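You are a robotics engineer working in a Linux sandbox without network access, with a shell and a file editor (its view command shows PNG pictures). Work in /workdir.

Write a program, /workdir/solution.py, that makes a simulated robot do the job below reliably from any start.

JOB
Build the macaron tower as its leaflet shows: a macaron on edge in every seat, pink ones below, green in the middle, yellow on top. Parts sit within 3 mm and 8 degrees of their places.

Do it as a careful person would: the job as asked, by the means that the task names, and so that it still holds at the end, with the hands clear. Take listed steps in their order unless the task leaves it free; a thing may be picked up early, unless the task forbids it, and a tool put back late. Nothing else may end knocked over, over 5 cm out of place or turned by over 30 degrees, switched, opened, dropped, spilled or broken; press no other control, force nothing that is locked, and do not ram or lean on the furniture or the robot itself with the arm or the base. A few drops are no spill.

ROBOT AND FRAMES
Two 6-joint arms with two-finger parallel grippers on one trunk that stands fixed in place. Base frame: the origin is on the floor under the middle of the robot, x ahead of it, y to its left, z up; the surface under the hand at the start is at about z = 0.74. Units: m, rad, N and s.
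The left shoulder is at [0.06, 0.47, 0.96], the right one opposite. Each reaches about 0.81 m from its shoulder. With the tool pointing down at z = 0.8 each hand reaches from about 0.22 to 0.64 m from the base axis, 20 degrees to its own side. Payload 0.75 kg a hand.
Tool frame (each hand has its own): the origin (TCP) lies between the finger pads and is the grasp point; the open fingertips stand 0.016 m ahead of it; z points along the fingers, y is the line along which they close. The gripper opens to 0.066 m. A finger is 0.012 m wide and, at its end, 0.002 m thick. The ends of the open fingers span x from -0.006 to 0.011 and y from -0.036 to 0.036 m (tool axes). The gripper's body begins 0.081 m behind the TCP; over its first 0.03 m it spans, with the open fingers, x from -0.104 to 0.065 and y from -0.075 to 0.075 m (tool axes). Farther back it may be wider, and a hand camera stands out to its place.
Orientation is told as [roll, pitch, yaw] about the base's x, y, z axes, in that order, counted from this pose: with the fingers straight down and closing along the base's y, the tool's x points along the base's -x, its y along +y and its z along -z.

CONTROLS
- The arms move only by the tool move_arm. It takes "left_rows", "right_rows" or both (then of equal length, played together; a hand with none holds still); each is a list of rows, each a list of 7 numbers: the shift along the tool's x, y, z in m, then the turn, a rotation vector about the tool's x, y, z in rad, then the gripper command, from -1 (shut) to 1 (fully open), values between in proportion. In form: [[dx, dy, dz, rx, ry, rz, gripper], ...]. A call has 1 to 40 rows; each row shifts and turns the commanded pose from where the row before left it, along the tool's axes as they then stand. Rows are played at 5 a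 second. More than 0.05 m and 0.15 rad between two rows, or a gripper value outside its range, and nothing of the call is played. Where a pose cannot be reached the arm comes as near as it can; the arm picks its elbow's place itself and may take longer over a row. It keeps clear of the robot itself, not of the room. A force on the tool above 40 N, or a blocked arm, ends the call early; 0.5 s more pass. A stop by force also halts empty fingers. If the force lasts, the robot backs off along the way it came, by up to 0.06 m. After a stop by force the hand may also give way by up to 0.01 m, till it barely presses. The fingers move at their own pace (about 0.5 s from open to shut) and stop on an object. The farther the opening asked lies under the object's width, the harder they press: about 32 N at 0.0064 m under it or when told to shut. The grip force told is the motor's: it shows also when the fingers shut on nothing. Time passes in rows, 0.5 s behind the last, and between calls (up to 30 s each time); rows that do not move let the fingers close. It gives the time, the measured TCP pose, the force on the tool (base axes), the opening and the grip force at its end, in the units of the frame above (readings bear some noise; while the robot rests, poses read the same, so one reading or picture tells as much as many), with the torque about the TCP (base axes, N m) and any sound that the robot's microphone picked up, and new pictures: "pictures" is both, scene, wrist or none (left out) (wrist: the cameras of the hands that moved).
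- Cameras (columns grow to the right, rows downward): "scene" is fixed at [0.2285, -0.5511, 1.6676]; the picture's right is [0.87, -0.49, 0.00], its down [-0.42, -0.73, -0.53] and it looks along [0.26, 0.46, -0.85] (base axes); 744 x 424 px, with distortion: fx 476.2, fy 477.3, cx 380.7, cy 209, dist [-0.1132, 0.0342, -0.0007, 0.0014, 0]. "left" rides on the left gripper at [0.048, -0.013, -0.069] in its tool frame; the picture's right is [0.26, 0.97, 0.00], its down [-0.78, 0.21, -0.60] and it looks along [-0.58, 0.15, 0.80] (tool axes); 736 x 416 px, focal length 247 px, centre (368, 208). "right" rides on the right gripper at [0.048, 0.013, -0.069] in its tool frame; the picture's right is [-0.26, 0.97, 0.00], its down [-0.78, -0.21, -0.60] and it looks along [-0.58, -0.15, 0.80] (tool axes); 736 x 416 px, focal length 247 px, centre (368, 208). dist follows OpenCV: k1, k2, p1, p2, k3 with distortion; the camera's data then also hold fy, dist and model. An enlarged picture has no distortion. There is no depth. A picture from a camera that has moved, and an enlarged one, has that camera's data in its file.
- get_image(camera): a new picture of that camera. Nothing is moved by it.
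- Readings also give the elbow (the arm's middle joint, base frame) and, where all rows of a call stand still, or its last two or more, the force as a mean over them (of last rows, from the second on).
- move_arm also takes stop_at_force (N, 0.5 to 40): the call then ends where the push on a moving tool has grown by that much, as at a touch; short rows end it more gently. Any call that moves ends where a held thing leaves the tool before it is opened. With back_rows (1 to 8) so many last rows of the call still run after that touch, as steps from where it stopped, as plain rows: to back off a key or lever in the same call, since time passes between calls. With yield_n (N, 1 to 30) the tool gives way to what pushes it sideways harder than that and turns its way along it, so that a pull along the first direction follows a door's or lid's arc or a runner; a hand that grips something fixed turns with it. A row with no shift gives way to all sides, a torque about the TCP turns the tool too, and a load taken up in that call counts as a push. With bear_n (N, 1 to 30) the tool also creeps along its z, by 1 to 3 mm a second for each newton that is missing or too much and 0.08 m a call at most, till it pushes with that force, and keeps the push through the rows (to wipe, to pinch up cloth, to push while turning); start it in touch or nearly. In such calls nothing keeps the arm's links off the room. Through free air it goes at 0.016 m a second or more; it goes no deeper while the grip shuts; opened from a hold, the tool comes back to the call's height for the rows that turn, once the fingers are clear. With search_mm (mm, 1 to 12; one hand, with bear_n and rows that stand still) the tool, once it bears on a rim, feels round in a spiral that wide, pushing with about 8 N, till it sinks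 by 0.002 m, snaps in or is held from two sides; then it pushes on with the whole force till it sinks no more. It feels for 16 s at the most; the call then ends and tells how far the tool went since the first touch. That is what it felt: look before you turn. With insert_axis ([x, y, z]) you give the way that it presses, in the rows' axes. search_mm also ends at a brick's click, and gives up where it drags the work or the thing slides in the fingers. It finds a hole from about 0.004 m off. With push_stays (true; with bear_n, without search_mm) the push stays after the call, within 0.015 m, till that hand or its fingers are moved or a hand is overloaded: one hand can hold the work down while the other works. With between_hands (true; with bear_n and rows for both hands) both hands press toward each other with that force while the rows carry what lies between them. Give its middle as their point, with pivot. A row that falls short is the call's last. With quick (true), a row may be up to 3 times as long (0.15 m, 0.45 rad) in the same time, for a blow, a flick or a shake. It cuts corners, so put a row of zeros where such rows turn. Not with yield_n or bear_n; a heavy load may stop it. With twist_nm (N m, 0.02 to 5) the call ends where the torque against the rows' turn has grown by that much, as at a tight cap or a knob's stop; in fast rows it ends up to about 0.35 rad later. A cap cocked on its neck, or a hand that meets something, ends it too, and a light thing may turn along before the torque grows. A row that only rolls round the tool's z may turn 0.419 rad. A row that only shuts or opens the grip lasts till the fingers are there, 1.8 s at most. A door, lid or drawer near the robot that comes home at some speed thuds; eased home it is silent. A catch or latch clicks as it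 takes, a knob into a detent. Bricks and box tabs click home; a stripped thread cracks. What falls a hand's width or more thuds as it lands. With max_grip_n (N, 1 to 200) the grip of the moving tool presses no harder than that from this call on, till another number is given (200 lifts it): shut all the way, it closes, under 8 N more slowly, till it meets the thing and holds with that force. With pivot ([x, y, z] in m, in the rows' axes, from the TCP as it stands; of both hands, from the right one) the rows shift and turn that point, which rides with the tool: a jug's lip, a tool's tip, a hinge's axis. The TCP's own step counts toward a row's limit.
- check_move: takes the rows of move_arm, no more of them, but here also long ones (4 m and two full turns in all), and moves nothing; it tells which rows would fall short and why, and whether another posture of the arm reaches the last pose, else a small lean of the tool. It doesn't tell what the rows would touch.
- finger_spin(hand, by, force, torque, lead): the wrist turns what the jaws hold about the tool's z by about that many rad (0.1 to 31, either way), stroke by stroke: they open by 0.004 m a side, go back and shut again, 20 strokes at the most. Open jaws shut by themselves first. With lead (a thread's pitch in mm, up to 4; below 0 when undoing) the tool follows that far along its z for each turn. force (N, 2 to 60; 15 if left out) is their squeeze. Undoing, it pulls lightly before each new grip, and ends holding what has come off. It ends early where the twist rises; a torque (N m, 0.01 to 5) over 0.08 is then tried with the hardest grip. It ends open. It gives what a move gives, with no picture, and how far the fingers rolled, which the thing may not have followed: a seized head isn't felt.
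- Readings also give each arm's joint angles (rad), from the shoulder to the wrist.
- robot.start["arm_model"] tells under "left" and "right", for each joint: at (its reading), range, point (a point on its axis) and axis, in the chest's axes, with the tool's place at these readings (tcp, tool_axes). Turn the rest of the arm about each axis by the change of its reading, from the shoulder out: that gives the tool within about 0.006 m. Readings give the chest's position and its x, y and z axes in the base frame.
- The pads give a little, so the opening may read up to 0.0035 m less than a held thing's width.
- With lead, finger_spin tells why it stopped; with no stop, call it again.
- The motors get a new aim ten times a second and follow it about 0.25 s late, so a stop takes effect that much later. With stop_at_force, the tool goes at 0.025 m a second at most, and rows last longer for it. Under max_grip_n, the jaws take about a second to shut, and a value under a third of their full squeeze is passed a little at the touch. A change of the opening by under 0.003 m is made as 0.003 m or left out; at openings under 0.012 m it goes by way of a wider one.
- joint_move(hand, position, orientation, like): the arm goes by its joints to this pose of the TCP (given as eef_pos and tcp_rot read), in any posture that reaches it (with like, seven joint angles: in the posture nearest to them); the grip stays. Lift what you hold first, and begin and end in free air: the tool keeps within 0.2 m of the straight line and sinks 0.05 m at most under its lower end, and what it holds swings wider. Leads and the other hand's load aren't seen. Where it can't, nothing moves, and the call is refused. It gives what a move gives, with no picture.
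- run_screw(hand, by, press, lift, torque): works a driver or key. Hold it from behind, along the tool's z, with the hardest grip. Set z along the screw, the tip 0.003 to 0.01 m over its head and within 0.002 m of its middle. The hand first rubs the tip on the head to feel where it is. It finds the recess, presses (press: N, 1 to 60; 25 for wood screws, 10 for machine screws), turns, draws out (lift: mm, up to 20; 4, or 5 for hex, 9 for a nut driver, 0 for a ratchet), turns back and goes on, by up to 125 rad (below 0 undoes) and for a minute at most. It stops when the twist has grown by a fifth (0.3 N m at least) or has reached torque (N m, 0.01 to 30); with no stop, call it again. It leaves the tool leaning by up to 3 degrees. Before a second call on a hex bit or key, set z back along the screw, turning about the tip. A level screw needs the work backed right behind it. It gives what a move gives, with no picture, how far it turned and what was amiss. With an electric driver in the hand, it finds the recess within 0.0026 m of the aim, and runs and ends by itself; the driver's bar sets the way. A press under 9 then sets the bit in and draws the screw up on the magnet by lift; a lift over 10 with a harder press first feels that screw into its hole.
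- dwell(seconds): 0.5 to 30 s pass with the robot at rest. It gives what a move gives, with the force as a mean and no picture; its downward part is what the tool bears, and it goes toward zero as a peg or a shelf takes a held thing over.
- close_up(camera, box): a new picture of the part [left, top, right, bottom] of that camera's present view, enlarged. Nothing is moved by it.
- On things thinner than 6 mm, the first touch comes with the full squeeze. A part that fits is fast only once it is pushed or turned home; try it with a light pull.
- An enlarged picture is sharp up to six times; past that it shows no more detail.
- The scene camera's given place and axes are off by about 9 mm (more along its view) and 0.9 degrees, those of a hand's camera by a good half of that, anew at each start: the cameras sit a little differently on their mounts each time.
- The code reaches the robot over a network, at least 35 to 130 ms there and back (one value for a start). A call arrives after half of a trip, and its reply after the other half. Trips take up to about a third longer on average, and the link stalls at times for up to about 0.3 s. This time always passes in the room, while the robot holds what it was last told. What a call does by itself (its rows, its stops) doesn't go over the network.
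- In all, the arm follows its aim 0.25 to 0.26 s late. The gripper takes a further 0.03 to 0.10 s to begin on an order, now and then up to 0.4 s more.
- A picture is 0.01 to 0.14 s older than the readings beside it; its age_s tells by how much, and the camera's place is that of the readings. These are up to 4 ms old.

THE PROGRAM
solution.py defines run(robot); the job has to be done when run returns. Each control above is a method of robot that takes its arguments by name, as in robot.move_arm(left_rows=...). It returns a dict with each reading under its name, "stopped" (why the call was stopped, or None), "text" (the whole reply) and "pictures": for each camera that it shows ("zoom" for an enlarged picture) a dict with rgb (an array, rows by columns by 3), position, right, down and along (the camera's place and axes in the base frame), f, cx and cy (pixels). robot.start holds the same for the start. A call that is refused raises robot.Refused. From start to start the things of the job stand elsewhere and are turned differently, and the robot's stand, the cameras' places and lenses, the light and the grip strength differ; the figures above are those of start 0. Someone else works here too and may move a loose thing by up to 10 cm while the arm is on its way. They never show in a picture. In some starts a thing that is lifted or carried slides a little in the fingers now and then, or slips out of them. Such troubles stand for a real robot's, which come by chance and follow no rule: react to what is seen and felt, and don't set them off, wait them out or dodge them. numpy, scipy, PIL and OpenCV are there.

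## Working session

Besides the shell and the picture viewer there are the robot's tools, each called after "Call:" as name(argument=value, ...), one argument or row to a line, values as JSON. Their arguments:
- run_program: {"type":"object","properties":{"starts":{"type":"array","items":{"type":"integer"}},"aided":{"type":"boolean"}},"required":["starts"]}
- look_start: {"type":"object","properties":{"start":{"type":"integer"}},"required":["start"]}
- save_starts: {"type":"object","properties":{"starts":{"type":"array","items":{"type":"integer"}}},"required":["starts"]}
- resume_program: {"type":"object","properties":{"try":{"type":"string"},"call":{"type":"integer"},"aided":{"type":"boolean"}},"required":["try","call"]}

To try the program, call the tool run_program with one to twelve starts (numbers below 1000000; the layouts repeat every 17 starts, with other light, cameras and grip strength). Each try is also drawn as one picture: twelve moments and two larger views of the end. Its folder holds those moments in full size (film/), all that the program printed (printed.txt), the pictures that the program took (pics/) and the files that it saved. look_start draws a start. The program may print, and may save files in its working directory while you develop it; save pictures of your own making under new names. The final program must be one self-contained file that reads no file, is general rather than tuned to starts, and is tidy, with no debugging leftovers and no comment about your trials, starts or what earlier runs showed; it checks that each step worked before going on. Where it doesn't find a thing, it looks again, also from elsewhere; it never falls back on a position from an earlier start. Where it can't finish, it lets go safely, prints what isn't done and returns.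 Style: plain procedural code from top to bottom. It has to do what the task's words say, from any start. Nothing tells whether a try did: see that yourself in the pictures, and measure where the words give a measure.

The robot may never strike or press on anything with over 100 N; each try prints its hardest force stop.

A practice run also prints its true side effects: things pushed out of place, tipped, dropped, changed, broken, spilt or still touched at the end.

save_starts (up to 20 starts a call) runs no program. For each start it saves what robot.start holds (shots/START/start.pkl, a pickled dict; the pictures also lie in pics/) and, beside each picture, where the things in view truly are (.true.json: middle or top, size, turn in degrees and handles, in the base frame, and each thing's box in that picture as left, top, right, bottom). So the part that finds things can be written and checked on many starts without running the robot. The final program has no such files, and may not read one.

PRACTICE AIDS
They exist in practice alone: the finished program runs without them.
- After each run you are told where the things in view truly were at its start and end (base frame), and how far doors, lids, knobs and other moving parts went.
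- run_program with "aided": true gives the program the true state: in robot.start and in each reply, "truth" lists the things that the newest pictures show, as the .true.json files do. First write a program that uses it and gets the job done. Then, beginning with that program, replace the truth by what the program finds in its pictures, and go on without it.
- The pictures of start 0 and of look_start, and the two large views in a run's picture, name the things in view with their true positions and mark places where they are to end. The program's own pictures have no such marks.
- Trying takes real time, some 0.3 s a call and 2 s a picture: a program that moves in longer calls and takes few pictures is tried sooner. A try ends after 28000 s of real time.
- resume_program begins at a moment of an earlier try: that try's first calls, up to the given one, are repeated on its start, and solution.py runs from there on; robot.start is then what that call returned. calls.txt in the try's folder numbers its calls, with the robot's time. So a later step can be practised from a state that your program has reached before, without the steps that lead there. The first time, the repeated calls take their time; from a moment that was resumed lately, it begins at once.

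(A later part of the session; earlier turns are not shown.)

```bash
cd /workdir && cat src/50* src/55*
```

```text
# ---------------------------------------------------------------- the things, and seeing them

UPRIGHT_SPREAD = [0.01, 0.01, 0.004, 0.01, 0.01, 0.1]
FREE_SPREAD = [0.02] * 3 + [0.1] * 3
SEEN, WELL_SEEN = 0.42, 0.52


def new_thing(kind, T, colour=None):
    """A thing knows the colours in its seats, and the group of things with which it is stacked."""
    thing = {**kind, 'pose': T, 'filled': [colour] * len(kind['seats']), 'fallen': kind is STRAY}
    thing['group'] = [thing]
    return thing


def pieces_of(things, skip=None):
    """The (shape, pose) pairs of things and their macarons; those in a tier lie too loosely to be measured by."""
    pieces = []
    for thing in things:
        form = MACARON if thing['name'] == 'rack' else blank(MACARON)
        pieces += [(thing['shape'], thing['pose'])]
        pieces += [(form, thing['pose'] @ seat) for seat, colour in zip(thing['seats'], thing['filled'])
                   if colour and seat is not skip]
    return pieces


def form_of(thing):
    """The shape of a thing's whole group, in the thing's frame."""
    return joined([(piece, inv(thing['pose']) @ T) for piece, T in pieces_of(thing['group'])])


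def move_group(thing, T):
    change = T @ inv(thing['pose'])
    for member in thing['group']:
        member['pose'] = change @ member['pose']


def in_hand(hand):
    """The (shape, pose) pairs of the fingers and of what they hold."""
    tool = tool_now(hand)
    return [(finger_shape(hand['opening']), tool)] + ([(hand['load'], tool @ hand['held'])] if hand['held'] is not None else [])


def calibrate(hand, picture):
    """Finds where the hand's camera truly sits, from the fingers in its picture."""
    view, fingers = {**view_of(picture), 'pose': hand['given']}, finger_shape(hand['opening'])
    shifts = cube(16 * MM, 1 * MM)
    T = pose(shifts[edge_scores(view, edge_maps(view, 3), fingers, np.eye(4), shifts).argmax()])
    T, score = fit(view, fingers, T, [0.005] * 3 + [0.006] * 3)
    hand['mount'] = inv(T) @ hand['given']
    trace('calibrate', hand['side'], T, score)
    return score > 0.55


def box_around(view, point, radius):
    """The part of a view that shows a ball, in the picture's proportions."""
    size = np.array(view['rgb'].shape[1::-1])
    middle, depth = project(view, point)
    half = size / 2 * np.clip(2 * radius * view['f'] / max(depth, 0.05) / size[1], 1 / 6, 1)
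    middle = middle.clip(half, size - half)
    return np.r_[middle - half, middle + half].round().astype(int).tolist()


def snapshot(hand, point=None, radius=None):
    """A view from the hand's camera; with a point and a radius, enlarged to that ball."""
    robot, side = hand['robot'], hand['side']
    if point is None:
        view = view_of(robot.get_image(camera=side)['pictures'][side])
    else:
        whole = {**hand['lens'], 'pose': tool_now(hand) @ hand['mount']}
        view = view_of(robot.close_up(camera=side, box=box_around(whole, point, radius))['pictures']['zoom'])
    hand['read'] = view['pose'] @ inv(hand['given'])
    hand['q'] = joints_for(hand, hand['read'], hand['q'])
    return {**view, 'pose': tool_now(hand) @ hand['mount']}


def locate(view, form, T, reach, yaws, others=(), heights=(-0.006, 0, 0.006), count=2):
    """The best fit of a shape near the pose T, and its score; a fit that shows far less of it than T counts less."""
    def shown(P):
        return outline(view, form, P, others)[:, 13].sum() + 1

    starts = search(view, form, T, reach, yaws, others, heights, 3 * MM if reach < 0.05 else 4 * MM, count)
    fits = [fit(view, form, start, FREE_SPREAD, others, (6, 4, 2, 0)) for start in starts]
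    return best_of((P, score * min(1, 2.5 * shown(P) / shown(T))) for P, score in fits)


def upright(T, height):
    return pose((T[0, 3], T[1, 3], height)) @ rot_z(yaw_of(T))


def yaws_for(kind, limit=np.pi):
    """Turns up to a limit, close enough for a search of that kind of thing."""
    limit = min(limit, kind['period'] / 2)
    return np.linspace(-limit, limit, 2 * int(np.ceil(limit * kind['radius'] / (15 * MM))) + 1)


def measure(hand, view, thing, others=(), reach=0.018, wider=True):
    """Measures a thing against the hand, and gives the view in the hand's corrected frame, or None.

    Things stand upright at a known height, so any tilt or rise is the error of the hand's readings."""
    tool, known, form, others = tool_now(hand), thing['pose'], form_of(thing), [*in_hand(hand), *others]
    T, score = locate(view, form, known, 0.018, np.array([-5, 0, 5]) * DEG, others)
    for limit, doubt in ((12 * DEG, 0), (np.pi, 0.1)):
        if wider and (score < WELL_SEEN or (reach > 0.018 and not doubt)):
            P, found = locate(view, form, known, 0.13, yaws_for(thing, limit), others, (-0.008, 0.008), 4)
            T, score = (P, found) if found > score + doubt else (T, score)
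    trace('look', thing['name'], inv(known) @ T, score, view=view, form=form, at=T, others=others)
    change = upright(T, 0) @ inv(T)
    change[:3, 3] = tool[:3, 3] - change[:3, :3] @ tool[:3, 3]
    change = raised(change, known[2, 3] - (change @ T)[2, 3])
    bias = hand['bias'] @ inv(tool) @ change @ tool
    if score < SEEN or norm(turn_of(bias)) > 12 * DEG or norm(bias[:3, 3]) > 0.025:
        return None
    move_group(thing, change @ T)
    hand['bias'] = bias
    return {**view, 'pose': change @ view['pose']}


def viewpoint(hand, point, height, swing, back):
    """A pose from which the hand's camera shows a point between the open fingers."""
    away = point - hand['shoulder']
    back = max(back, norm(away[:2]) - 0.53)
    return pose((*point[:2], height)) @ rot_z(azimuth_of(away) + swing) @ pose((-back, 0, 0)) @ FINGERS_DOWN


def safe_height(world):
    """A height at which the TCP takes a macaron over everything."""
    return max(thing['pose'][2, 3] + thing['height'] for thing in world['things']) + 0.07


def nearer_first(world, point):
    return sorted(world['hands'], key=lambda hand: norm(point - hand['shoulder']))


def make_room(world, hand):
    """Takes the other arm out of a hand's way."""
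    for other in world['hands']:
        if other is not hand:
            rest(other, safe_height(world))


def hover(hand, world, point, rise=0, swing=0, back=0):
    """Takes a hand to where its camera looks down at a point."""
    height = max(safe_height(world), 0.92) + rise
    make_room(world, hand)
    travel(hand, viewpoint(hand, point, height, swing, back), height)
    if hand['held'] is None and hand['grip'] < 1:
        set_grip(hand, FULL_OPENING)


VIEWPOINTS = ((0.03, 0, 0), (0, 0.3, 0.17), (0.04, -0.4, 0.15), (0.06, 0, 0.22))


def inspect(hand, world, thing, enough=lambda view: True):
    """Looks at a thing from some way off, and again from elsewhere till it is seen well enough."""
    for way in VIEWPOINTS:
        hover(hand, world, thing['pose'][:3, 3], *way)
        view = measure(hand, snapshot(hand), thing, reach=0.13)
        if view and enough(view):
            return True
    return False


def overviews(world, middle):
    """Views of the table, each with a function that enlarges it: the scene camera's, then the nearer hand's."""
    robot = world['robot']
    for inward in (65 * DEG, -10 * DEG):
        for hand in world['hands']:
            rest(hand, max(1.0, safe_height(world)), inward)
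        view = view_of(robot.get_image(camera='scene')['pictures']['scene'])
        yield view, lambda point, radius: view_of(
            robot.close_up(camera='scene', box=box_around(view, point, radius))['pictures']['zoom'])
    for aside in (-0.15, 0.15):
        point = middle + (0, aside, 0)
        hand = nearer_first(world, point)[0]
        hover(hand, world, point, 0.12, 0, 0.05)
        yield snapshot(hand), lambda point, radius: snapshot(hand, point, radius)


def spot(world, thing):
    """Searches a thing's whole part of the table for it."""
    form, (middle, reach) = form_of(thing), thing['region']
    for view, enlarge in overviews(world, middle):
        starts = search(view, form, pose(middle), reach, yaws_for(thing), step=5 * MM, count=6)
        fits = [fit(view, form, T, UPRIGHT_SPREAD, scatters=(2, 0)) for T in starts]
        for T, rough in sorted(fits, key=lambda result: -result[1])[:3]:
            zoom = enlarge(raised(T, 0.02)[:3, 3], 1.3 * thing['radius'])
            T, score = locate(zoom, form, T, 0.012, np.array([-6, 0, 6]) * DEG, heights=(0,))
            trace('scene', thing['name'], T, rough, score, view=zoom, form=form)
            if score > WELL_SEEN:
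                move_group(thing, upright(T, TABLE))
                return True
    return False


def find(hand, world, thing, enough=lambda view: True):
    """Inspects a thing where it was, and if it isn't there, wherever it is spotted."""
    return inspect(hand, world, thing, enough) or (
        hand['held'] is None and spot(world, thing['group'][0]) and inspect(hand, world, thing, enough))


def read_key(hand, thing):
    """Turns a tier's pose by whole seats till the model's peg lies on the true one; tells whether that is clear."""
    top = pose((0, 0, thing['column']))
    view = snapshot(hand, (thing['pose'] @ top)[:3, 3], 0.03)
    turns = [rot_z(angle) for angle in np.arange(0, 119 * DEG, thing['period'])]
    scores = [fit(view, PEG, thing['pose'] @ top @ turn, [0.001] * 3 + [0.005] * 3, blur=1.5)[1]
              for turn in turns]
    thing['pose'] = thing['pose'] @ turns[np.argmax(scores)]
    trace('key', thing['name'], np.array(scores), view=view, form=PEG, at=thing['pose'] @ top)
    return max(scores) > 1.2 * sorted(scores)[-2]


# ---------------------------------------------------------------- seeing macarons

SHELL_POINTS = MACARON_SOLID[abs(MACARON_SOLID[:, 1]) > 7 * MM]
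AXES = [rot_z(azimuth) @ rot_x(rise * DEG) for rise, count, span in ((90, 1, 2), (62, 6, 2), (32, 10, 2), (0, 6, 1))
        for azimuth in np.arange(count) * span * np.pi / count]


def shell_pixels(view, T, others):
    """Rows and columns at which the view shows the shells of a macaron at the pose T."""
    points = apply(T, SHELL_POINTS)
    pixels = project(view, apply(T, 0.92 * SHELL_POINTS))[0]
    shown = in_picture(view, pixels) & ~hidden(points, view['pose'][:3, 3], [(MACARON, T), *others])
    return tuple(pixels[shown].round().astype(int).T[::-1])


def read_tints(hand, view, rack, tints):
    """Notes the logarithms of red, green and blue for the macarons of a full rack; tells whether all are known."""
    for k, seat in enumerate(rack['seats']):
        colours = view['rgb'][shell_pixels(view, rack['pose'] @ seat, in_hand(hand) + pieces_of([rack], seat))].astype(float)
        if tints[k] is None and len(colours) > 25:
            tints[k] = np.log(np.median(colours[colours.sum(1) >= np.median(colours.sum(1))], axis=0) + 1)
    return all(value is not None for value in tints)


def colour_map(view, colour):
    """How far each pixel is off the greys and browns, from 0 to 1: toward pink, or else toward green and yellow."""
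    cast = np.log(cv2.GaussianBlur(view['rgb'].astype(np.float32), (0, 0), 0.8) + 10) @ np.float32([-0.58, 1, -0.42])
    return np.clip((-10 if colour == 'pink' else 10) * (cast - np.median(cast)) - 0.4, 0, 1)


def colour_share(view, colour, T, others):
    """How much of a macaron at the pose T has that colour in the view, or None where it is hidden."""
    values = colour_map(view, colour)[shell_pixels(view, T, others)]
    return values.mean() if len(values) > 25 else None


def fit_macaron(view, colour, starts, shifts, others, slack=0.1, possible=lambda T: True):
    """The best fit of a macaron that lies shifted from one of the start poses, and its score."""
    blur = np.clip(1.5 * MM * view['f'] / norm((starts[0] - view['pose'])[:3, 3]), 1, 6)
    maps = edge_maps(view, blur) + edge_maps({'rgb': np.dstack([30 * colour_map(view, colour)] * 3)}, blur)
    scores = np.array([edge_scores(view, maps, LONE_MACARON, T, shifts, others) for T in starts])
    fits = [(starts[0], 0)]
    for k in np.argsort(-scores.max(1))[:12]:
        start = pose(shifts[scores[k].argmax()]) @ starts[k]
        T, score = fit(view, LONE_MACARON, start, [0.005] * 3 + [slack, 1e-4, slack], others, (8, 4, 2, 0))
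        if possible(T):
            fits.append((T, score * min(1, (colour_share(view, colour, T, others) or 0) / 0.7)))
    return best_of(fits)


def see_held(hand, view, around):
    """Measures how the macaron lies between the fingers."""
    tool = tool_now(hand)
    start, others = tool @ hand['held'], in_hand(hand)[:1] + around
    T, score = fit(view, LONE_MACARON, start, [0.004] * 3 + [0.1, 1e-4, 0.1], others, (10, 6, 3, 0))
    if score < 0.58:
        shifts = cube(18 * MM, 2 * MM)
        starts = [start @ rot_x(a) @ rot_z(b) for a in (0, -0.35, 0.35) for b in (0, -0.35, 0.35)]
        T, score = best_of([(T, score), fit_macaron(view, hand['colour'], starts, shifts[shifts[:, 1] == 0] @ tool[:3, :3].T, others)])
    trace('held', inv(start) @ T, (inv(tool) @ T)[:3, 3], score, view=view, form=LONE_MACARON, at=T, others=others)
    if score > 0.45:
        hand['held'] = inv(tool) @ T


def see_stray(hand, stray):
    """Measures a stray macaron against the hand, and gives the view, or None."""
    view, known = snapshot(hand, stray['pose'][:3, 3], 0.07), stray['pose']
    if not stray['filled'][0]:
        return view
    T, score = fit_macaron(view, stray['filled'][0], [known], cube(24 * MM, 3 * MM), in_hand(hand))
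    trace('stray', inv(known) @ T, score, view=view, form=LONE_MACARON, at=T, others=in_hand(hand))
    if score < 0.35:
        return None
    stray['pose'] = T
    return view


def sits_well(hand, view, thing, index, colour):
    """Whether a macaron of that colour is in its place in a seat; its distance from the camera is measured less well."""
    seat = thing['seats'][index]
    place, others = thing['pose'] @ seat, in_hand(hand) + pieces_of(thing['group'], seat)
    T, score = fit(view, LONE_MACARON, place, [0.003] * 3 + [0.08, 1e-4, 0.08], others, (6, 3, 0))
    shift, ray = (T - place)[:3, 3], (T - view['pose'])[:3, 3]
    shift -= 0.65 * ray * (shift @ ray) / (ray @ ray)
    share = colour_share(view, colour, T, others) or 0
    trace('seated', thing['name'], index, inv(place) @ T, round(norm(shift) / MM, 1), share, score, view=view, form=LONE_MACARON, at=T, others=others)
    return score > 0.5 and share > 0.5 and norm(shift) < 3 * MM and norm(turn_of(inv(place) @ T)) < 8 * DEG


def count_seats(hand, view, tier, shares):
    """Notes how well each seat of a tier shows its macaron's colour; tells whether all do."""
    for k, seat in enumerate(tier['seats']):
        share = colour_share(view, tier['filled'][k], tier['pose'] @ seat, in_hand(hand) + pieces_of(tier['group'], seat))
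        shares[k] = max(shares[k], share or 0)
    trace('count', tier['name'], np.array(shares))
    return min(shares) > 0.6


def odd_patches(hand, world, colour, point):
    """Directions from the hand's camera to patches of a colour, near a point, for which no known macaron accounts."""
    view = snapshot(hand)
    patches = colour_map(view, colour)
    for thing in sorted(world['things'], key=lambda thing: -norm(thing['pose'][:3, 3] - point)):
        if thing is not thing['group'][0] or thing['fallen']:
            continue
        seen = norm((thing['pose'][:3, 3] - point)[:2]) < thing['radius'] + 0.2 and measure(hand, view, thing, wider=False)
        view = seen or view
        for member in thing['group']:
            for seat, held in zip(member['seats'], member['filled']):
                pixels, depth = project(view, apply(member['pose'] @ seat, MACARON_SOLID * (1.1 if seen else 2)))
                if held and depth.min() > 0.02:
                    cv2.fillConvexPoly(patches, cv2.convexHull(pixels.round().astype(np.int32)), 0)
    trace('patches', view={**view, 'rgb': (view['rgb'] * (0.35 + 0.65 * patches[..., None])).astype(np.uint8)}, form=MACARON, at=np.eye(4))
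    patches, eye, rays = cv2.GaussianBlur(patches, (0, 0), 4), view['pose'][:3, 3], []
    while patches.max() > 0.5 and len(rays) < 4:
        row, column = np.unravel_index(patches.argmax(), patches.shape)
        part = cv2.connectedComponents(np.uint8(patches > 0.8 * patches.max()))[1]
        rows, columns = np.nonzero(part == part[row, column])
        middle = np.array([columns.mean(), rows.mean()])
        patches[cv2.dilate(np.uint8(part == part[row, column]), np.ones((13, 13))) > 0] = 0
        ray = view['pose'][:3, :3] @ np.r_[(middle - view['centre']) / view['f'], 1]
        if ray[2] < 0 and norm((eye + ray * (TABLE - eye[2]) / ray[2] - point)[:2]) < 0.22:
            rays.append(ray / -ray[2])
    return rays


def stray_along(hand, world, colour, ray):
    """The pose of a macaron that lies in a direction from the hand's camera, or None, and the view of it."""
    eye, pieces = (tool_now(hand) @ hand['mount'])[:3, 3], pieces_of(world['things'])
    places = np.array([eye + ray * (eye[2] - z) for z in np.arange(TABLE + 0.012, safe_height(world) - 0.03, 0.012)])
    room = np.minimum(gaps(places, pieces), places[:, 2] - TABLE)
    places = places[(room > 0) & (room < 0.028)]
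    if not len(places):
        return None, None
    view = snapshot(hand, places[0], 0.08)
    others = in_hand(hand) + [(form, T) for form, T in pieces if norm(places - T[:3, 3]).min() < 0.16]

    def support(T):
        points = apply(T, MACARON_SOLID)
        return min(gaps(points, others).min(), points[:, 2].min() - TABLE)

    shifts = cube(18 * MM, 3 * MM)
    shifts = shifts[abs(shifts @ ray / norm(ray)) < 4 * MM]
    T, score = fit_macaron(view, colour, [pose(place) @ axis for place in places for axis in AXES], shifts, others, 0.25,
                           lambda T: -7 * MM < support(T) < 15 * MM)
    trace('STRAY?', T[:3, 3], T[:3, 1], support(T), score, view=view, form=LONE_MACARON, at=T, others=others)
    if score < 0.45:
        return None, None
    sunk = TABLE - apply(T, MACARON_SOLID)[:, 2].min()
    return (pose(-ray * sunk) @ T if sunk > -7 * MM else T), view


def find_macaron(world, tier, colour):
    """Searches the table for a macaron that is missing, outward from where it was last."""
    points = [np.array([x, y, TABLE]) for x in (0.27, 0.45, 0.63) for y in np.arange(-0.5, 0.51, 0.2)]
    last = np.r_[world['last place'][:2], TABLE]
    for point in [last] + sorted(points, key=lambda point: norm(point - last)):
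        hand = nearer_first(world, point)[0]
        hover(hand, world, point, 0.04, 0, 0.02)
        for ray in odd_patches(hand, world, colour, point):
            T, view = stray_along(hand, world, colour, ray)
            if T is None:
                continue
            for thing in (tier, *world['racks']):
                for k, seat in enumerate(thing['seats']):
                    near = not thing['filled'][k] and norm((thing['pose'] @ seat - T)[:3, 3]) < 12 * MM
                    if near and sits_well(hand, view, thing, k, colour):
                        thing['filled'][k] = colour
                        return True
            world['things'].append(new_thing(STRAY, T, colour))
            return True
    return False
```

```bash
cd /workdir && cat src/60* src/70* src/90* dev/trace.py dev/build.sh dev/resume.sh
```

```text
# ---------------------------------------------------------------- moving macarons

SOFT_GRIP = 3.5
# The tool's pose in the macaron's frame, its width, and the openings on the way to it and on letting it go.
BY_FACES = {'tool': FINGERS_DOWN @ pose((-4 * MM, 0, -17.5 * MM)), 'width': 23 * MM, 'before': 37 * MM, 'after': 29 * MM}
BY_RIM = {'tool': rot_z(90 * DEG) @ FINGERS_DOWN @ pose((-4 * MM, 0, -14 * MM)), 'width': 41 * MM,
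          'before': 51 * MM, 'after': 47 * MM}


def best_way(hand, ways, opening, obstacles):
    """Of the ways (tool poses, penalty), the number of the one that suits the arm and leaves the hand most room."""
    points = hand_shape(opening)['edges'][:, :3]
    costs = np.array([max(strain(hand, T) for T in poses) + penalty for poses, penalty in ways])
    for k in np.argsort(costs)[:12]:
        at = np.vstack([apply(T, points) for T in ways[k][0]])
        gap = min(gap_to(at, obstacles), at[:, 2].min() - TABLE)
        costs[k] += 0.5 * np.exp(-gap / (2.5 * MM)) - 100
    trace('way', costs.min() + 100)
    return costs.argmin()


def spins():
    """The turns that leave a macaron as it is."""
    return [(rot_z(flip) @ rot_y(spin), spin ** 2) for flip in (0, np.pi) for spin in np.arange(-50, 51, 10) * DEG]


def home_in(hand, world, thing, goal, back):
    """Brings the tool to the pose that goal(view) gives, from the side back of it; tells whether it got there."""
    end = goal(None)
    if not travel(hand, aloft(world, pose(2 * back) @ end), safe_height(world)):
        return False
    for attempt in range(6):
        view = look(hand, thing)
        seen = goal(view) if view else None
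        if seen is None or norm((seen - end)[:3, 3]) > 0.03:
            return False
        end, start = seen, pose(back) @ seen
        miss = inv(start) @ tool_now(hand)
        trace('miss', miss)
        if attempt == 0:
            arrived = follow(hand, [joints_to(hand, pose(share * back) @ end) for share in (2, 1.3)], 0.12)
        else:
            arrived = line_up(hand, start, end)
        if not arrived:
            return False
        steady = norm((tool_now(hand) - start)[:3, 3]) < (2 + attempt / 2) * MM
        if attempt and steady and norm(miss[:3, 3]) < 15 * MM and norm(turn_of(miss)) < 3 * DEG:
            done = all(glide(hand, pose(share * back) @ end) for share in (0.45, 0))
            trace('end', inv(end) @ tool_now(hand))
            return done
    return False


def back_off(hand, way, distances):
    start = tool_now(hand)
    return all(glide(hand, pose(way * distance) @ start, max(0.04, 2 * distance)) for distance in distances)


def holds(hand, width):
    return abs(hand['opening'] - width) < 3.5 * MM


def take(hand, world, thing, index, hold):
    """Lifts a macaron out of its seat."""
    seat = thing['seats'][index]
    place, up = thing['pose'] @ seat, (thing['pose'] @ seat)[:3, 2]
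    ways = [([place @ spin @ hold['tool'], raised(place @ spin @ hold['tool'], 0.045)], penalty) for spin, penalty in spins()]
    grasp = spins()[best_way(hand, ways, hold['before'], pieces_of(world['things'], seat))][0] @ hold['tool']
    set_grip(hand, hold['before'])
    if not home_in(hand, world, thing, lambda view: thing['pose'] @ seat @ grasp, 0.022 * up):
        return False
    set_grip(hand, 0, SOFT_GRIP)
    trace('grip', hand['opening'])
    if not holds(hand, hold['width']):
        set_grip(hand, hold['before'])
        back_off(hand, up, (0.025,))
        return False
    hand.update(held=inv(hold['tool']), colour=thing['filled'][index])
    thing['filled'][index] = None
    return back_off(hand, up, (0.012, 0.03))


def put(hand, world, thing, index, hold):
    """Sets the held macaron into a seat, and tells whether it sits well."""
    seat = thing['seats'][index] @ pose((0, 0, 1.5 * MM))
    place, up = thing['pose'] @ seat, (thing['pose'] @ seat)[:3, 2]
    ends = [(place @ spin @ inv(hand['held']), penalty) for spin, penalty in spins()]
    ways = [([end, aloft(world, pose(0.042 * up) @ end)], penalty) for end, penalty in ends]
    spin = spins()[best_way(hand, ways, hold['after'], pieces_of(world['things']))][0]

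    def goal(view):
        return thing['pose'] @ seat @ spin @ inv(hand['held']) if not view or see_held(hand, view) else None

    if not home_in(hand, world, thing, goal, 0.021 * up):
        return False
    set_grip(hand, hold['after'])
    thing['filled'][index], hand['held'] = hand['colour'], None
    back_off(hand, up, (0.012, 0.035))
    view = look(hand, thing)
    return bool(view) and seat_error(hand, view, thing, index) < 0.9


def fill(world, tier, colour, hold):
    """Fills the seats of a tier; each hand brings the macarons of its rack to the seats on its side."""
    for attempt in range(len(tier['seats']) + 8):
        empty = [k for k, held in enumerate(tier['filled']) if not held]
        sources = [(hand, rack) for hand, rack in zip(world['hands'], world['racks']) if colour in rack['filled']]
        if not empty or not sources:
            return not empty
        hand, rack = sources[0]
        slot = rack['filled'].index(colour)
        seat = max(empty, key=lambda k: (tier['pose'] @ tier['seats'][k])[1, 3])
        trace('=====', colour, hand['side'], slot, seat, world=world)
        make_room(world, hand)
        if not take(hand, world, rack, slot, hold) and hand['held'] is None:
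            inspect(hand, world, rack)
            continue
        for _ in range(4):
            if not holds(hand, hold['width']):
                trace('LOST', hand['opening'], tool_now(hand), post=world)
                return False
            if put(hand, world, tier, seat, hold):
                break
            if hand['held'] is None:
                trace('BADLY SEATED', post=world)
                return False
            if holds(hand, hold['width']):
                inspect(hand, world, tier)
    return False


# ---------------------------------------------------------------- moving the base and the tiers

COLUMN_WIDTH = 28 * MM


def nearer_first(world, thing):
    return sorted(world['hands'], key=lambda hand: norm(thing['pose'][:3, 3] - hand['shoulder']))


def column_grasps(hand, thing):
    """Tool poses on a tier's column in its own frame, each with a penalty."""
    facing = azimuth_of(thing['pose'][:3, 3] - hand['shoulder']) - yaw_of(thing['pose'])
    return [(pose((0, 0, thing['column'] - 10 * MM)) @ rot_z(facing + swing) @ rot_y(-tilt) @ FINGERS_DOWN
             @ pose((-4 * MM, 0, -2 * MM)), 0.3 * tilt ** 2 + 0.1 * swing ** 2)
            for tilt in np.arange(0, 66, 5) * DEG for swing in np.arange(-60, 61, 15) * DEG]


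def grip_column(hand, world, thing, grasp):
    set_grip(hand, 54 * MM)
    way = -(thing['pose'] @ grasp)[:3, 2]
    if not home_in(hand, world, thing, lambda view: thing['pose'] @ grasp, 0.028 * way):
        return False
    set_grip(hand, 0, 25)
    trace('grip', hand['opening'])
    return holds(hand, COLUMN_WIDTH)


def leave_column(hand):
    glide(hand, tool_now(hand), learn=False)
    set_grip(hand, 54 * MM)
    return back_off(hand, -tool_now(hand)[:3, 2], (0.02, 0.06))


def building_place(world):
    """The place nearest to both shoulders to which the base can slide without touching anything."""
    base = world['base']
    start = base['pose'][:3, 3]
    around = np.vstack([apply(thing['pose'], thing['shape']['edges'][:, :3])[:, :2]
                        for thing in world['things'] if thing is not base])
    least = min(base['radius'] + 0.02, norm(around - start[:2]).min() - 2 * MM)

    def free(place):
        return all(norm(around - (start + t * (place - start))[:2]).min() > least for t in np.linspace(0, 1, 20))

    places = [start] + [np.array([x, y, TABLE]) for x in np.arange(0.33, 0.7, 0.01) for y in np.arange(-0.2, 0.2, 0.01)]
    places.sort(key=lambda place: max(norm(place - hand['shoulder']) for hand in world['hands']))
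    return next(place for place in places if free(place))


def slide_base(hand, world):
    """Slides the base, which is too heavy to lift, to where both hands reach all its seats."""
    base = world['base']
    place = building_place(world)
    if norm(place - base['pose'][:3, 3]) < 0.04:
        return True
    grasps = column_grasps(hand, base)
    ways = [([base['pose'] @ grasp, pose(place - base['pose'][:3, 3]) @ base['pose'] @ grasp], penalty)
            for grasp, penalty in grasps]
    if grip_column(hand, world, base, grasps[best_way(hand, ways, 54 * MM, [])][0]):
        start, shift = tool_now(hand), building_place(world) - base['pose'][:3, 3]
        path = [joints_to(hand, pose(t * shift) @ start) for t in np.linspace(0, 1, int(norm(shift) / 0.04) + 2)[1:]]
        follow(hand, path, 0.03, learn=False)
        trace('slid', shift, (tool_now(hand) - start)[:3, 3], hand['reply']['stopped'], hand['reply'][hand['side'] + '_force'])
        move_group(base, pose((tool_now(hand) - start)[:3, 3] * [1, 1, 0]) @ base['pose'])
    leave_column(hand)
    return False


def watch(eye, hand, below, tier):
    """Measures from the other hand how the carried tier stands over the one below."""
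    carrier = (hand_shape(hand['opening']), tool_now(hand))
    expected = tool_now(hand) @ hand['carries']
    view = look(eye, below, [carrier, (tier['shape'], expected)], radius=0.11)
    if not view:
        return False
    others = [carrier, (finger_shape(eye['opening']), tool_now(eye))]
    T, score = locate(view, tier['shape'], expected, 0.021, np.array([-6, 0, 6]) * DEG, others, (-0.009, -0.003, 0.003, 0.009))
    trace('watch', inv(expected) @ T, score, view=view, form=tier['shape'], at=T, others=others)
    if score > SEEN:
        hand['carries'] = inv(tool_now(hand)) @ T
    return score > SEEN


def lower_onto_peg(hand, eye, tier, below, key):
    """Lines the carried tier up over the peg and lowers it; tells whether it is home."""
    for attempt in range(8):
        if not watch(eye, hand, below, tier):
            return False
        end = below['pose'] @ key @ inv(hand['carries'])
        miss = inv(raised(below['pose'] @ key, 0.016)) @ tool_now(hand) @ hand['carries']
        trace('miss', miss)
        if not line_up(hand, raised(end, 0.016), end, 0.7 * MM):
            return False
        if norm(miss[:3, 3]) > 4 * MM or norm(turn_of(miss)) > 2 * DEG:
            continue
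        for heights, engaged in (((0.012, 0.006), 9.5 * MM), ((-0.002,), 5 * MM)):
            if not (all(glide(hand, raised(end, height), learn=height > 0.01) for height in heights)
                    and watch(eye, hand, below, tier)):
                return False
            off = inv(below['pose'] @ key) @ tool_now(hand) @ hand['carries']
            trace('off', off)
            if off[2, 3] > engaged or norm(off[:2, 3]) > 3 * MM:
                break
        else:
            return True
        glide(hand, raised(end, 0.02))
    return False


def stack(world, tier, below):
    """Carries a tier onto the peg of the one below, while the other hand's camera watches."""
    hand, eye = nearer_first(world, tier)
    make_room(world, hand)
    keys = [pose((0, 0, below['column'])) @ rot_z(k * 120 * DEG) for k in range(3)]
    for attempt in range(4):
        if not inspect(hand, world, tier, lambda view: tier['name'] == TOP['name'] or read_key(hand, tier)):
            return False
        choices = [(grasp, key, penalty) for grasp, penalty in column_grasps(hand, tier) for key in keys]
        ways = [([raised(T @ grasp, height) for T in (tier['pose'], below['pose'] @ key) for height in (0, 0.04)], penalty)
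                for grasp, key, penalty in choices]
        grasp, key, _ = choices[best_way(hand, ways, 54 * MM, pieces_of([t for t in world['things'] if t is not tier]))]
        if grip_column(hand, world, tier, grasp):
            break
        leave_column(hand)
    else:
        return False
    hand['carries'] = inv(tool_now(hand)) @ tier['pose']
    back_off(hand, np.array([0, 0, 1]), (0.015, 0.04))
    set_grip(eye, FULL_OPENING)
    travel(eye, viewpoint(eye, below['pose'][:3, 3], below['pose'][2, 3] + 0.17, 0, 0.25), safe_height(world))
    look(eye, below, far=True, radius=0.13)
    if not (holds(hand, COLUMN_WIDTH)
            and travel(hand, raised(below['pose'] @ key, 0.035) @ inv(hand['carries']), safe_height(world) + 0.02, 0.15)
            and lower_onto_peg(hand, eye, tier, below, key)):
        trace('TIER FAILED', hand['opening'], tool_now(hand), post=world)
        return False
    leave_column(hand)
    rest(hand, safe_height(world) + 0.07)
    hand['carries'] = inv(tool_now(hand)) @ below['pose'] @ key
    watch(eye, hand, below, tier)
    off = inv(below['pose'] @ key) @ tool_now(hand) @ hand['carries']
    trace('off', off)
    tier.update(pose=below['pose'] @ key, group=below['group'])
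    below['group'].append(tier)
    return norm(off[:3, 3]) < 2.5 * MM and norm(turn_of(off)) < 4 * DEG


# ---------------------------------------------------------------- the job

def survey(world):
    """Finds the parts with the scene camera."""
    robot = world['robot']
    for hand in world['hands']:
        rest(hand, 1.0, 65 * DEG)
    view = view_of(robot.get_image(camera='scene')['pictures']['scene'])
    things = []
    for kind, form, middle, reach in ((RACK, FULL_RACK, (0.5, 0.28), 0.28), (RACK, FULL_RACK, (0.5, -0.28), 0.28),
                                      (BASE, BASE['shape'], (0.55, 0), 0.28), (MIDDLE, MIDDLE['shape'], (0.6, 0), 0.49),
                                      (TOP, TOP['shape'], (0.6, 0), 0.49)):
        T = find_in_scene(robot, view, kind, form, middle, reach)
        if T is None:
            return False
        things.append(new_thing(kind, T))
    world.update(things=things, racks=things[:2], base=things[2], middle=things[3], top=things[4])
    for hand in world['hands']:
        rest(hand, 1.0)
    return True


def sort_colours(world):
    """Tells the macarons' colours apart; the pink ones of each rack set the balance of its camera."""
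    shades = []
    for hand, rack in zip(world['hands'], world['racks']):
        rack['filled'], tints = ['unknown'] * 9, [None] * 9
        make_room(world, hand)
        if not inspect(hand, world, rack, lambda view: read_tints(hand, view, rack, tints)):
            return False
        shade = np.array(tints) @ [[-1, 1.5], [1, -0.5], [0, -1]]
        shades += list(shade - shade[shade[:, 0] < shade[:, 0].min() + 0.2].mean(0))
    greenness, yellowness = np.array(shades).T
    trace('shades', greenness, yellowness)
    colours = np.full(18, 'green', object)
    colours[np.argsort(greenness)[:9]] = 'pink'
    colours[np.argsort(greenness - yellowness + 9 * (colours == 'pink'))[:3]] = 'yellow'
    world['racks'][0]['filled'], world['racks'][1]['filled'] = list(colours[:9]), list(colours[9:])
    return True


def prepare_base(world):
    base = world['base']
    hand = nearer_first(world, base)[0]
    make_room(world, hand)
    for _ in range(3):
        if inspect(hand, world, base) and slide_base(hand, world):
            break
    return inspect(hand, world, base, lambda view: read_key(hand, base))


def build(world):
    steps = [('finding the parts', lambda: survey(world)),
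             ('sorting the macarons', lambda: sort_colours(world)),
             ('the base', lambda: prepare_base(world)),
             ('the pink macarons', lambda: fill(world, world['base'], 'pink', BY_FACES)),
             ('the middle tier', lambda: stack(world, world['middle'], world['base'])),
             ('the green macarons', lambda: fill(world, world['middle'], 'green', BY_FACES)),
             ('the top tier', lambda: stack(world, world['top'], world['middle'])),
             ('the yellow macarons', lambda: fill(world, world['top'], 'yellow', BY_RIM))]
    for number, (name, step) in enumerate(steps):
        if number < world.get('step', 0): continue  # trace
        world['step'] = number  # trace
        trace('#####', name, world=world)
        if not step():
            print('Not done:', ', '.join(name for name, _ in steps[number:]))
            return
    for hand in world['hands']:
        rest(hand, safe_height(world))
    trace('END', post=world)
    print('The tower is built.')


def run(robot):
    world = {'robot': robot, 'hands': [new_hand(robot, side) for side in ('left', 'right')]}
    for hand in world['hands']:
        calibrate(hand, robot.start['pictures'][hand['side']])
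    build(world)


# ---- development only
import pickle, time, os, zlib, base64
np.set_printoptions(precision=3, suppress=True, linewidth=200)
_T = {'n': 0, 'calls': 0, 'clock': 0, 'truth': None, 't0': time.time()}
_RESUME = None
import builtins
def print(*a, flush=False):
    line = ' '.join(map(str, a))
    with open('log.txt', 'a') as f: f.write(line + '\n')
    if any(k in line for k in ('!!!', 'LOST', 'BADLY', 'FAILED', 'TRUE', 'MOVED', 'Not done', 'built', 'real ', 'STRAY', 'END')): builtins.print(line[:330], flush=True)
def _fmt(x):
    if isinstance(x, np.ndarray) and x.shape == (4, 4):
        return '[%s | %s]' % (' '.join('%.1f' % v for v in x[:3, 3] * 1e3), ' '.join('%.1f' % v for v in turn_of(x) / DEG))
    if isinstance(x, (float, np.floating)): return '%.4g' % x
    return str(x).replace('\n', '')
class _Pk(pickle.Pickler):
    def persistent_id(s, o):
        if isinstance(o, _Spy): return 'robot'
        for k in ('BASE', 'MIDDLE', 'TOP', 'RACK'):
            for f in ('shape', 'seats'):
                if o is globals()[k][f]: return k + ' ' + f
        if isinstance(o, np.ndarray) and o.ndim == 3 and o.dtype == np.uint8: return 'img %d %d' % o.shape[:2]
def trace(*a, view=None, form=None, at=None, others=(), world=None, post=None):
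    tag = ''
    if post is not None: world = post
    if world is not None:
        with open('ck%04d.pkl' % _T['calls'], 'wb') as f: _Pk(f).dump(world)
    if view is not None:
        _T['n'] += 1; tag = 'v%03d' % _T['n']
        at = a[2] if at is None else at
        with open(tag + '.pkl', 'wb') as f:
            small = lambda F: {'hulls': [(p.astype(np.float32), m, r) for p, m, r in F['hulls']], 'edges': F['edges'].astype(np.float32)}
            f.write(zlib.compress(pickle.dumps(dict(jpg=cv2.imencode('.png', view['rgb'])[1], view={k: view[k] for k in ('pose', 'f', 'centre')}, form=small(form), at=at, others=[(small(blank(F)), T) for F, T in others], what=str(a[:2]), truth=_T['truth'])), 1))
    print('%4d %4.0fs' % (_T['calls'], _T['clock']), *map(_fmt, a), tag, flush=True)
    if post is not None and _T['truth'] and _POST: _post(post)
_POST = True
def _post(world):
    """True state: every macaron against the nearest true seat."""
    seen = {}; robot = world['robot'].r
    for cam in ('scene', 'left', 'right'):
        _T['calls'] += 1
        for t in robot.get_image(camera=cam).get('truth') or []: seen[(t['name'], tuple(t['centre']))] = t
    seats = []
    for t in seen.values():
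        K = {'tower base': BASE, 'middle tier': MIDDLE, 'top tier': TOP}.get(t['name'])
        if K:
            print('   TRUE', t['name'], t['centre'], t['yaw'], t['tilt'])
            seats += [(K['name'], pose((*t['centre'][:2], t['foot_top_z'][0])) @ rot_z(t['yaw'] * DEG) @ S) for S in K['seats']]
        if t['name'] == 'macaron rack': seats += [('rack', pose((*t['centre'][:2], TABLE)) @ rot_z((t['yaw'] + 90) * DEG) @ S) for S in SLOTS]
    out = []
    for t in seen.values():
        if t['name'] == 'macaron' and seats:
            d, n = min((norm(S[:3, 3] - t['centre']) * 1e3, n) for n, S in seats)
            out.append('%s %.1f/%d' % (n[0], d, min(t['tilt'], 180 - t['tilt'])) if d < 3 else '?? %s %s tilt %s' % (t['centre'], t['yaw'], t['tilt']))
    print('   TRUE macarons', len(out), sorted(out), flush=True)
def _moved(truth):
    for t in truth:
        if t['name'] == 'macaron': continue
        key = t['name'] + (' L' if t['name'] == 'macaron rack' and t['centre'][1] > 0 else '')
        old = _T.setdefault('things', {}).get(key); _T['things'][key] = t
        if old and 'centre' in t and (norm(np.subtract(old['centre'][:2], t['centre'][:2])) > 0.004 or t.get('tilt') != old.get('tilt') and abs(t.get('tilt', 0) - old.get('tilt', 0)) > 5):
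            print('%4d      MOVED' % _T['calls'], key, old['centre'], old.get('yaw'), '->', t['centre'], t.get('yaw'), t.get('tilt'), flush=True)
class _Spy:
    def __init__(s, r): s.r = r; s.start = r.start; s.Refused = r.Refused
    def __getattr__(s, n):
        def f(**k):
            _T['calls'] += 1
            r = getattr(s.r, n)(**k); _T['clock'] = r.get('clock', _T['clock'])
            if r.get('truth'): _T['truth'] = r['truth']; _moved(r['truth'])
            extra = [l for l in r['text'].split('\n') if l and not l.startswith(('clock', 'left_', 'right_', 'chest', 'left joints', 'right joints'))]
            if n in ('move_arm', 'joint_move') and (extra or r['stopped']): trace('!!!', r['stopped'], extra)
            return r
        return f
_run = run
def run(robot):
    spy = _Spy(robot)
    if _RESUME:
        import io
        class U(pickle.Unpickler):
            def persistent_load(s, p):
                p = p.split()
                return spy if p[0] == 'robot' else np.zeros((int(p[1]), int(p[2]), 3), np.uint8) if p[0] == 'img' else globals()[p[0]][p[1]]
        _T['calls'] = _RESUME[0]
        globals().get('_experiment', build)(U(io.BytesIO(zlib.decompress(base64.b64decode(_RESUME[1])))).load())
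    else: _run(spy)
    print('real %.0f s, cpu %.0f s' % (time.time() - _T['t0'], time.process_time()))
#!/bin/bash
cd /workdir; cat src/*.py dev/trace.py "$@" > solution.py; python3 -m py_compile solution.py
#!/bin/bash
# resume.sh RUN CALL [extra files]
cd /workdir; R=$1; C=$2; shift 2
python3 -c "
import zlib,base64
print('_RESUME = (%d, %r)'%($C, base64.b64encode(zlib.compress(open('runs/$R/ck%04d.pkl'%$C,'rb').read()))))" > /tmp/resume_blob.py
dev/build.sh /tmp/resume_blob.py "$@"
```

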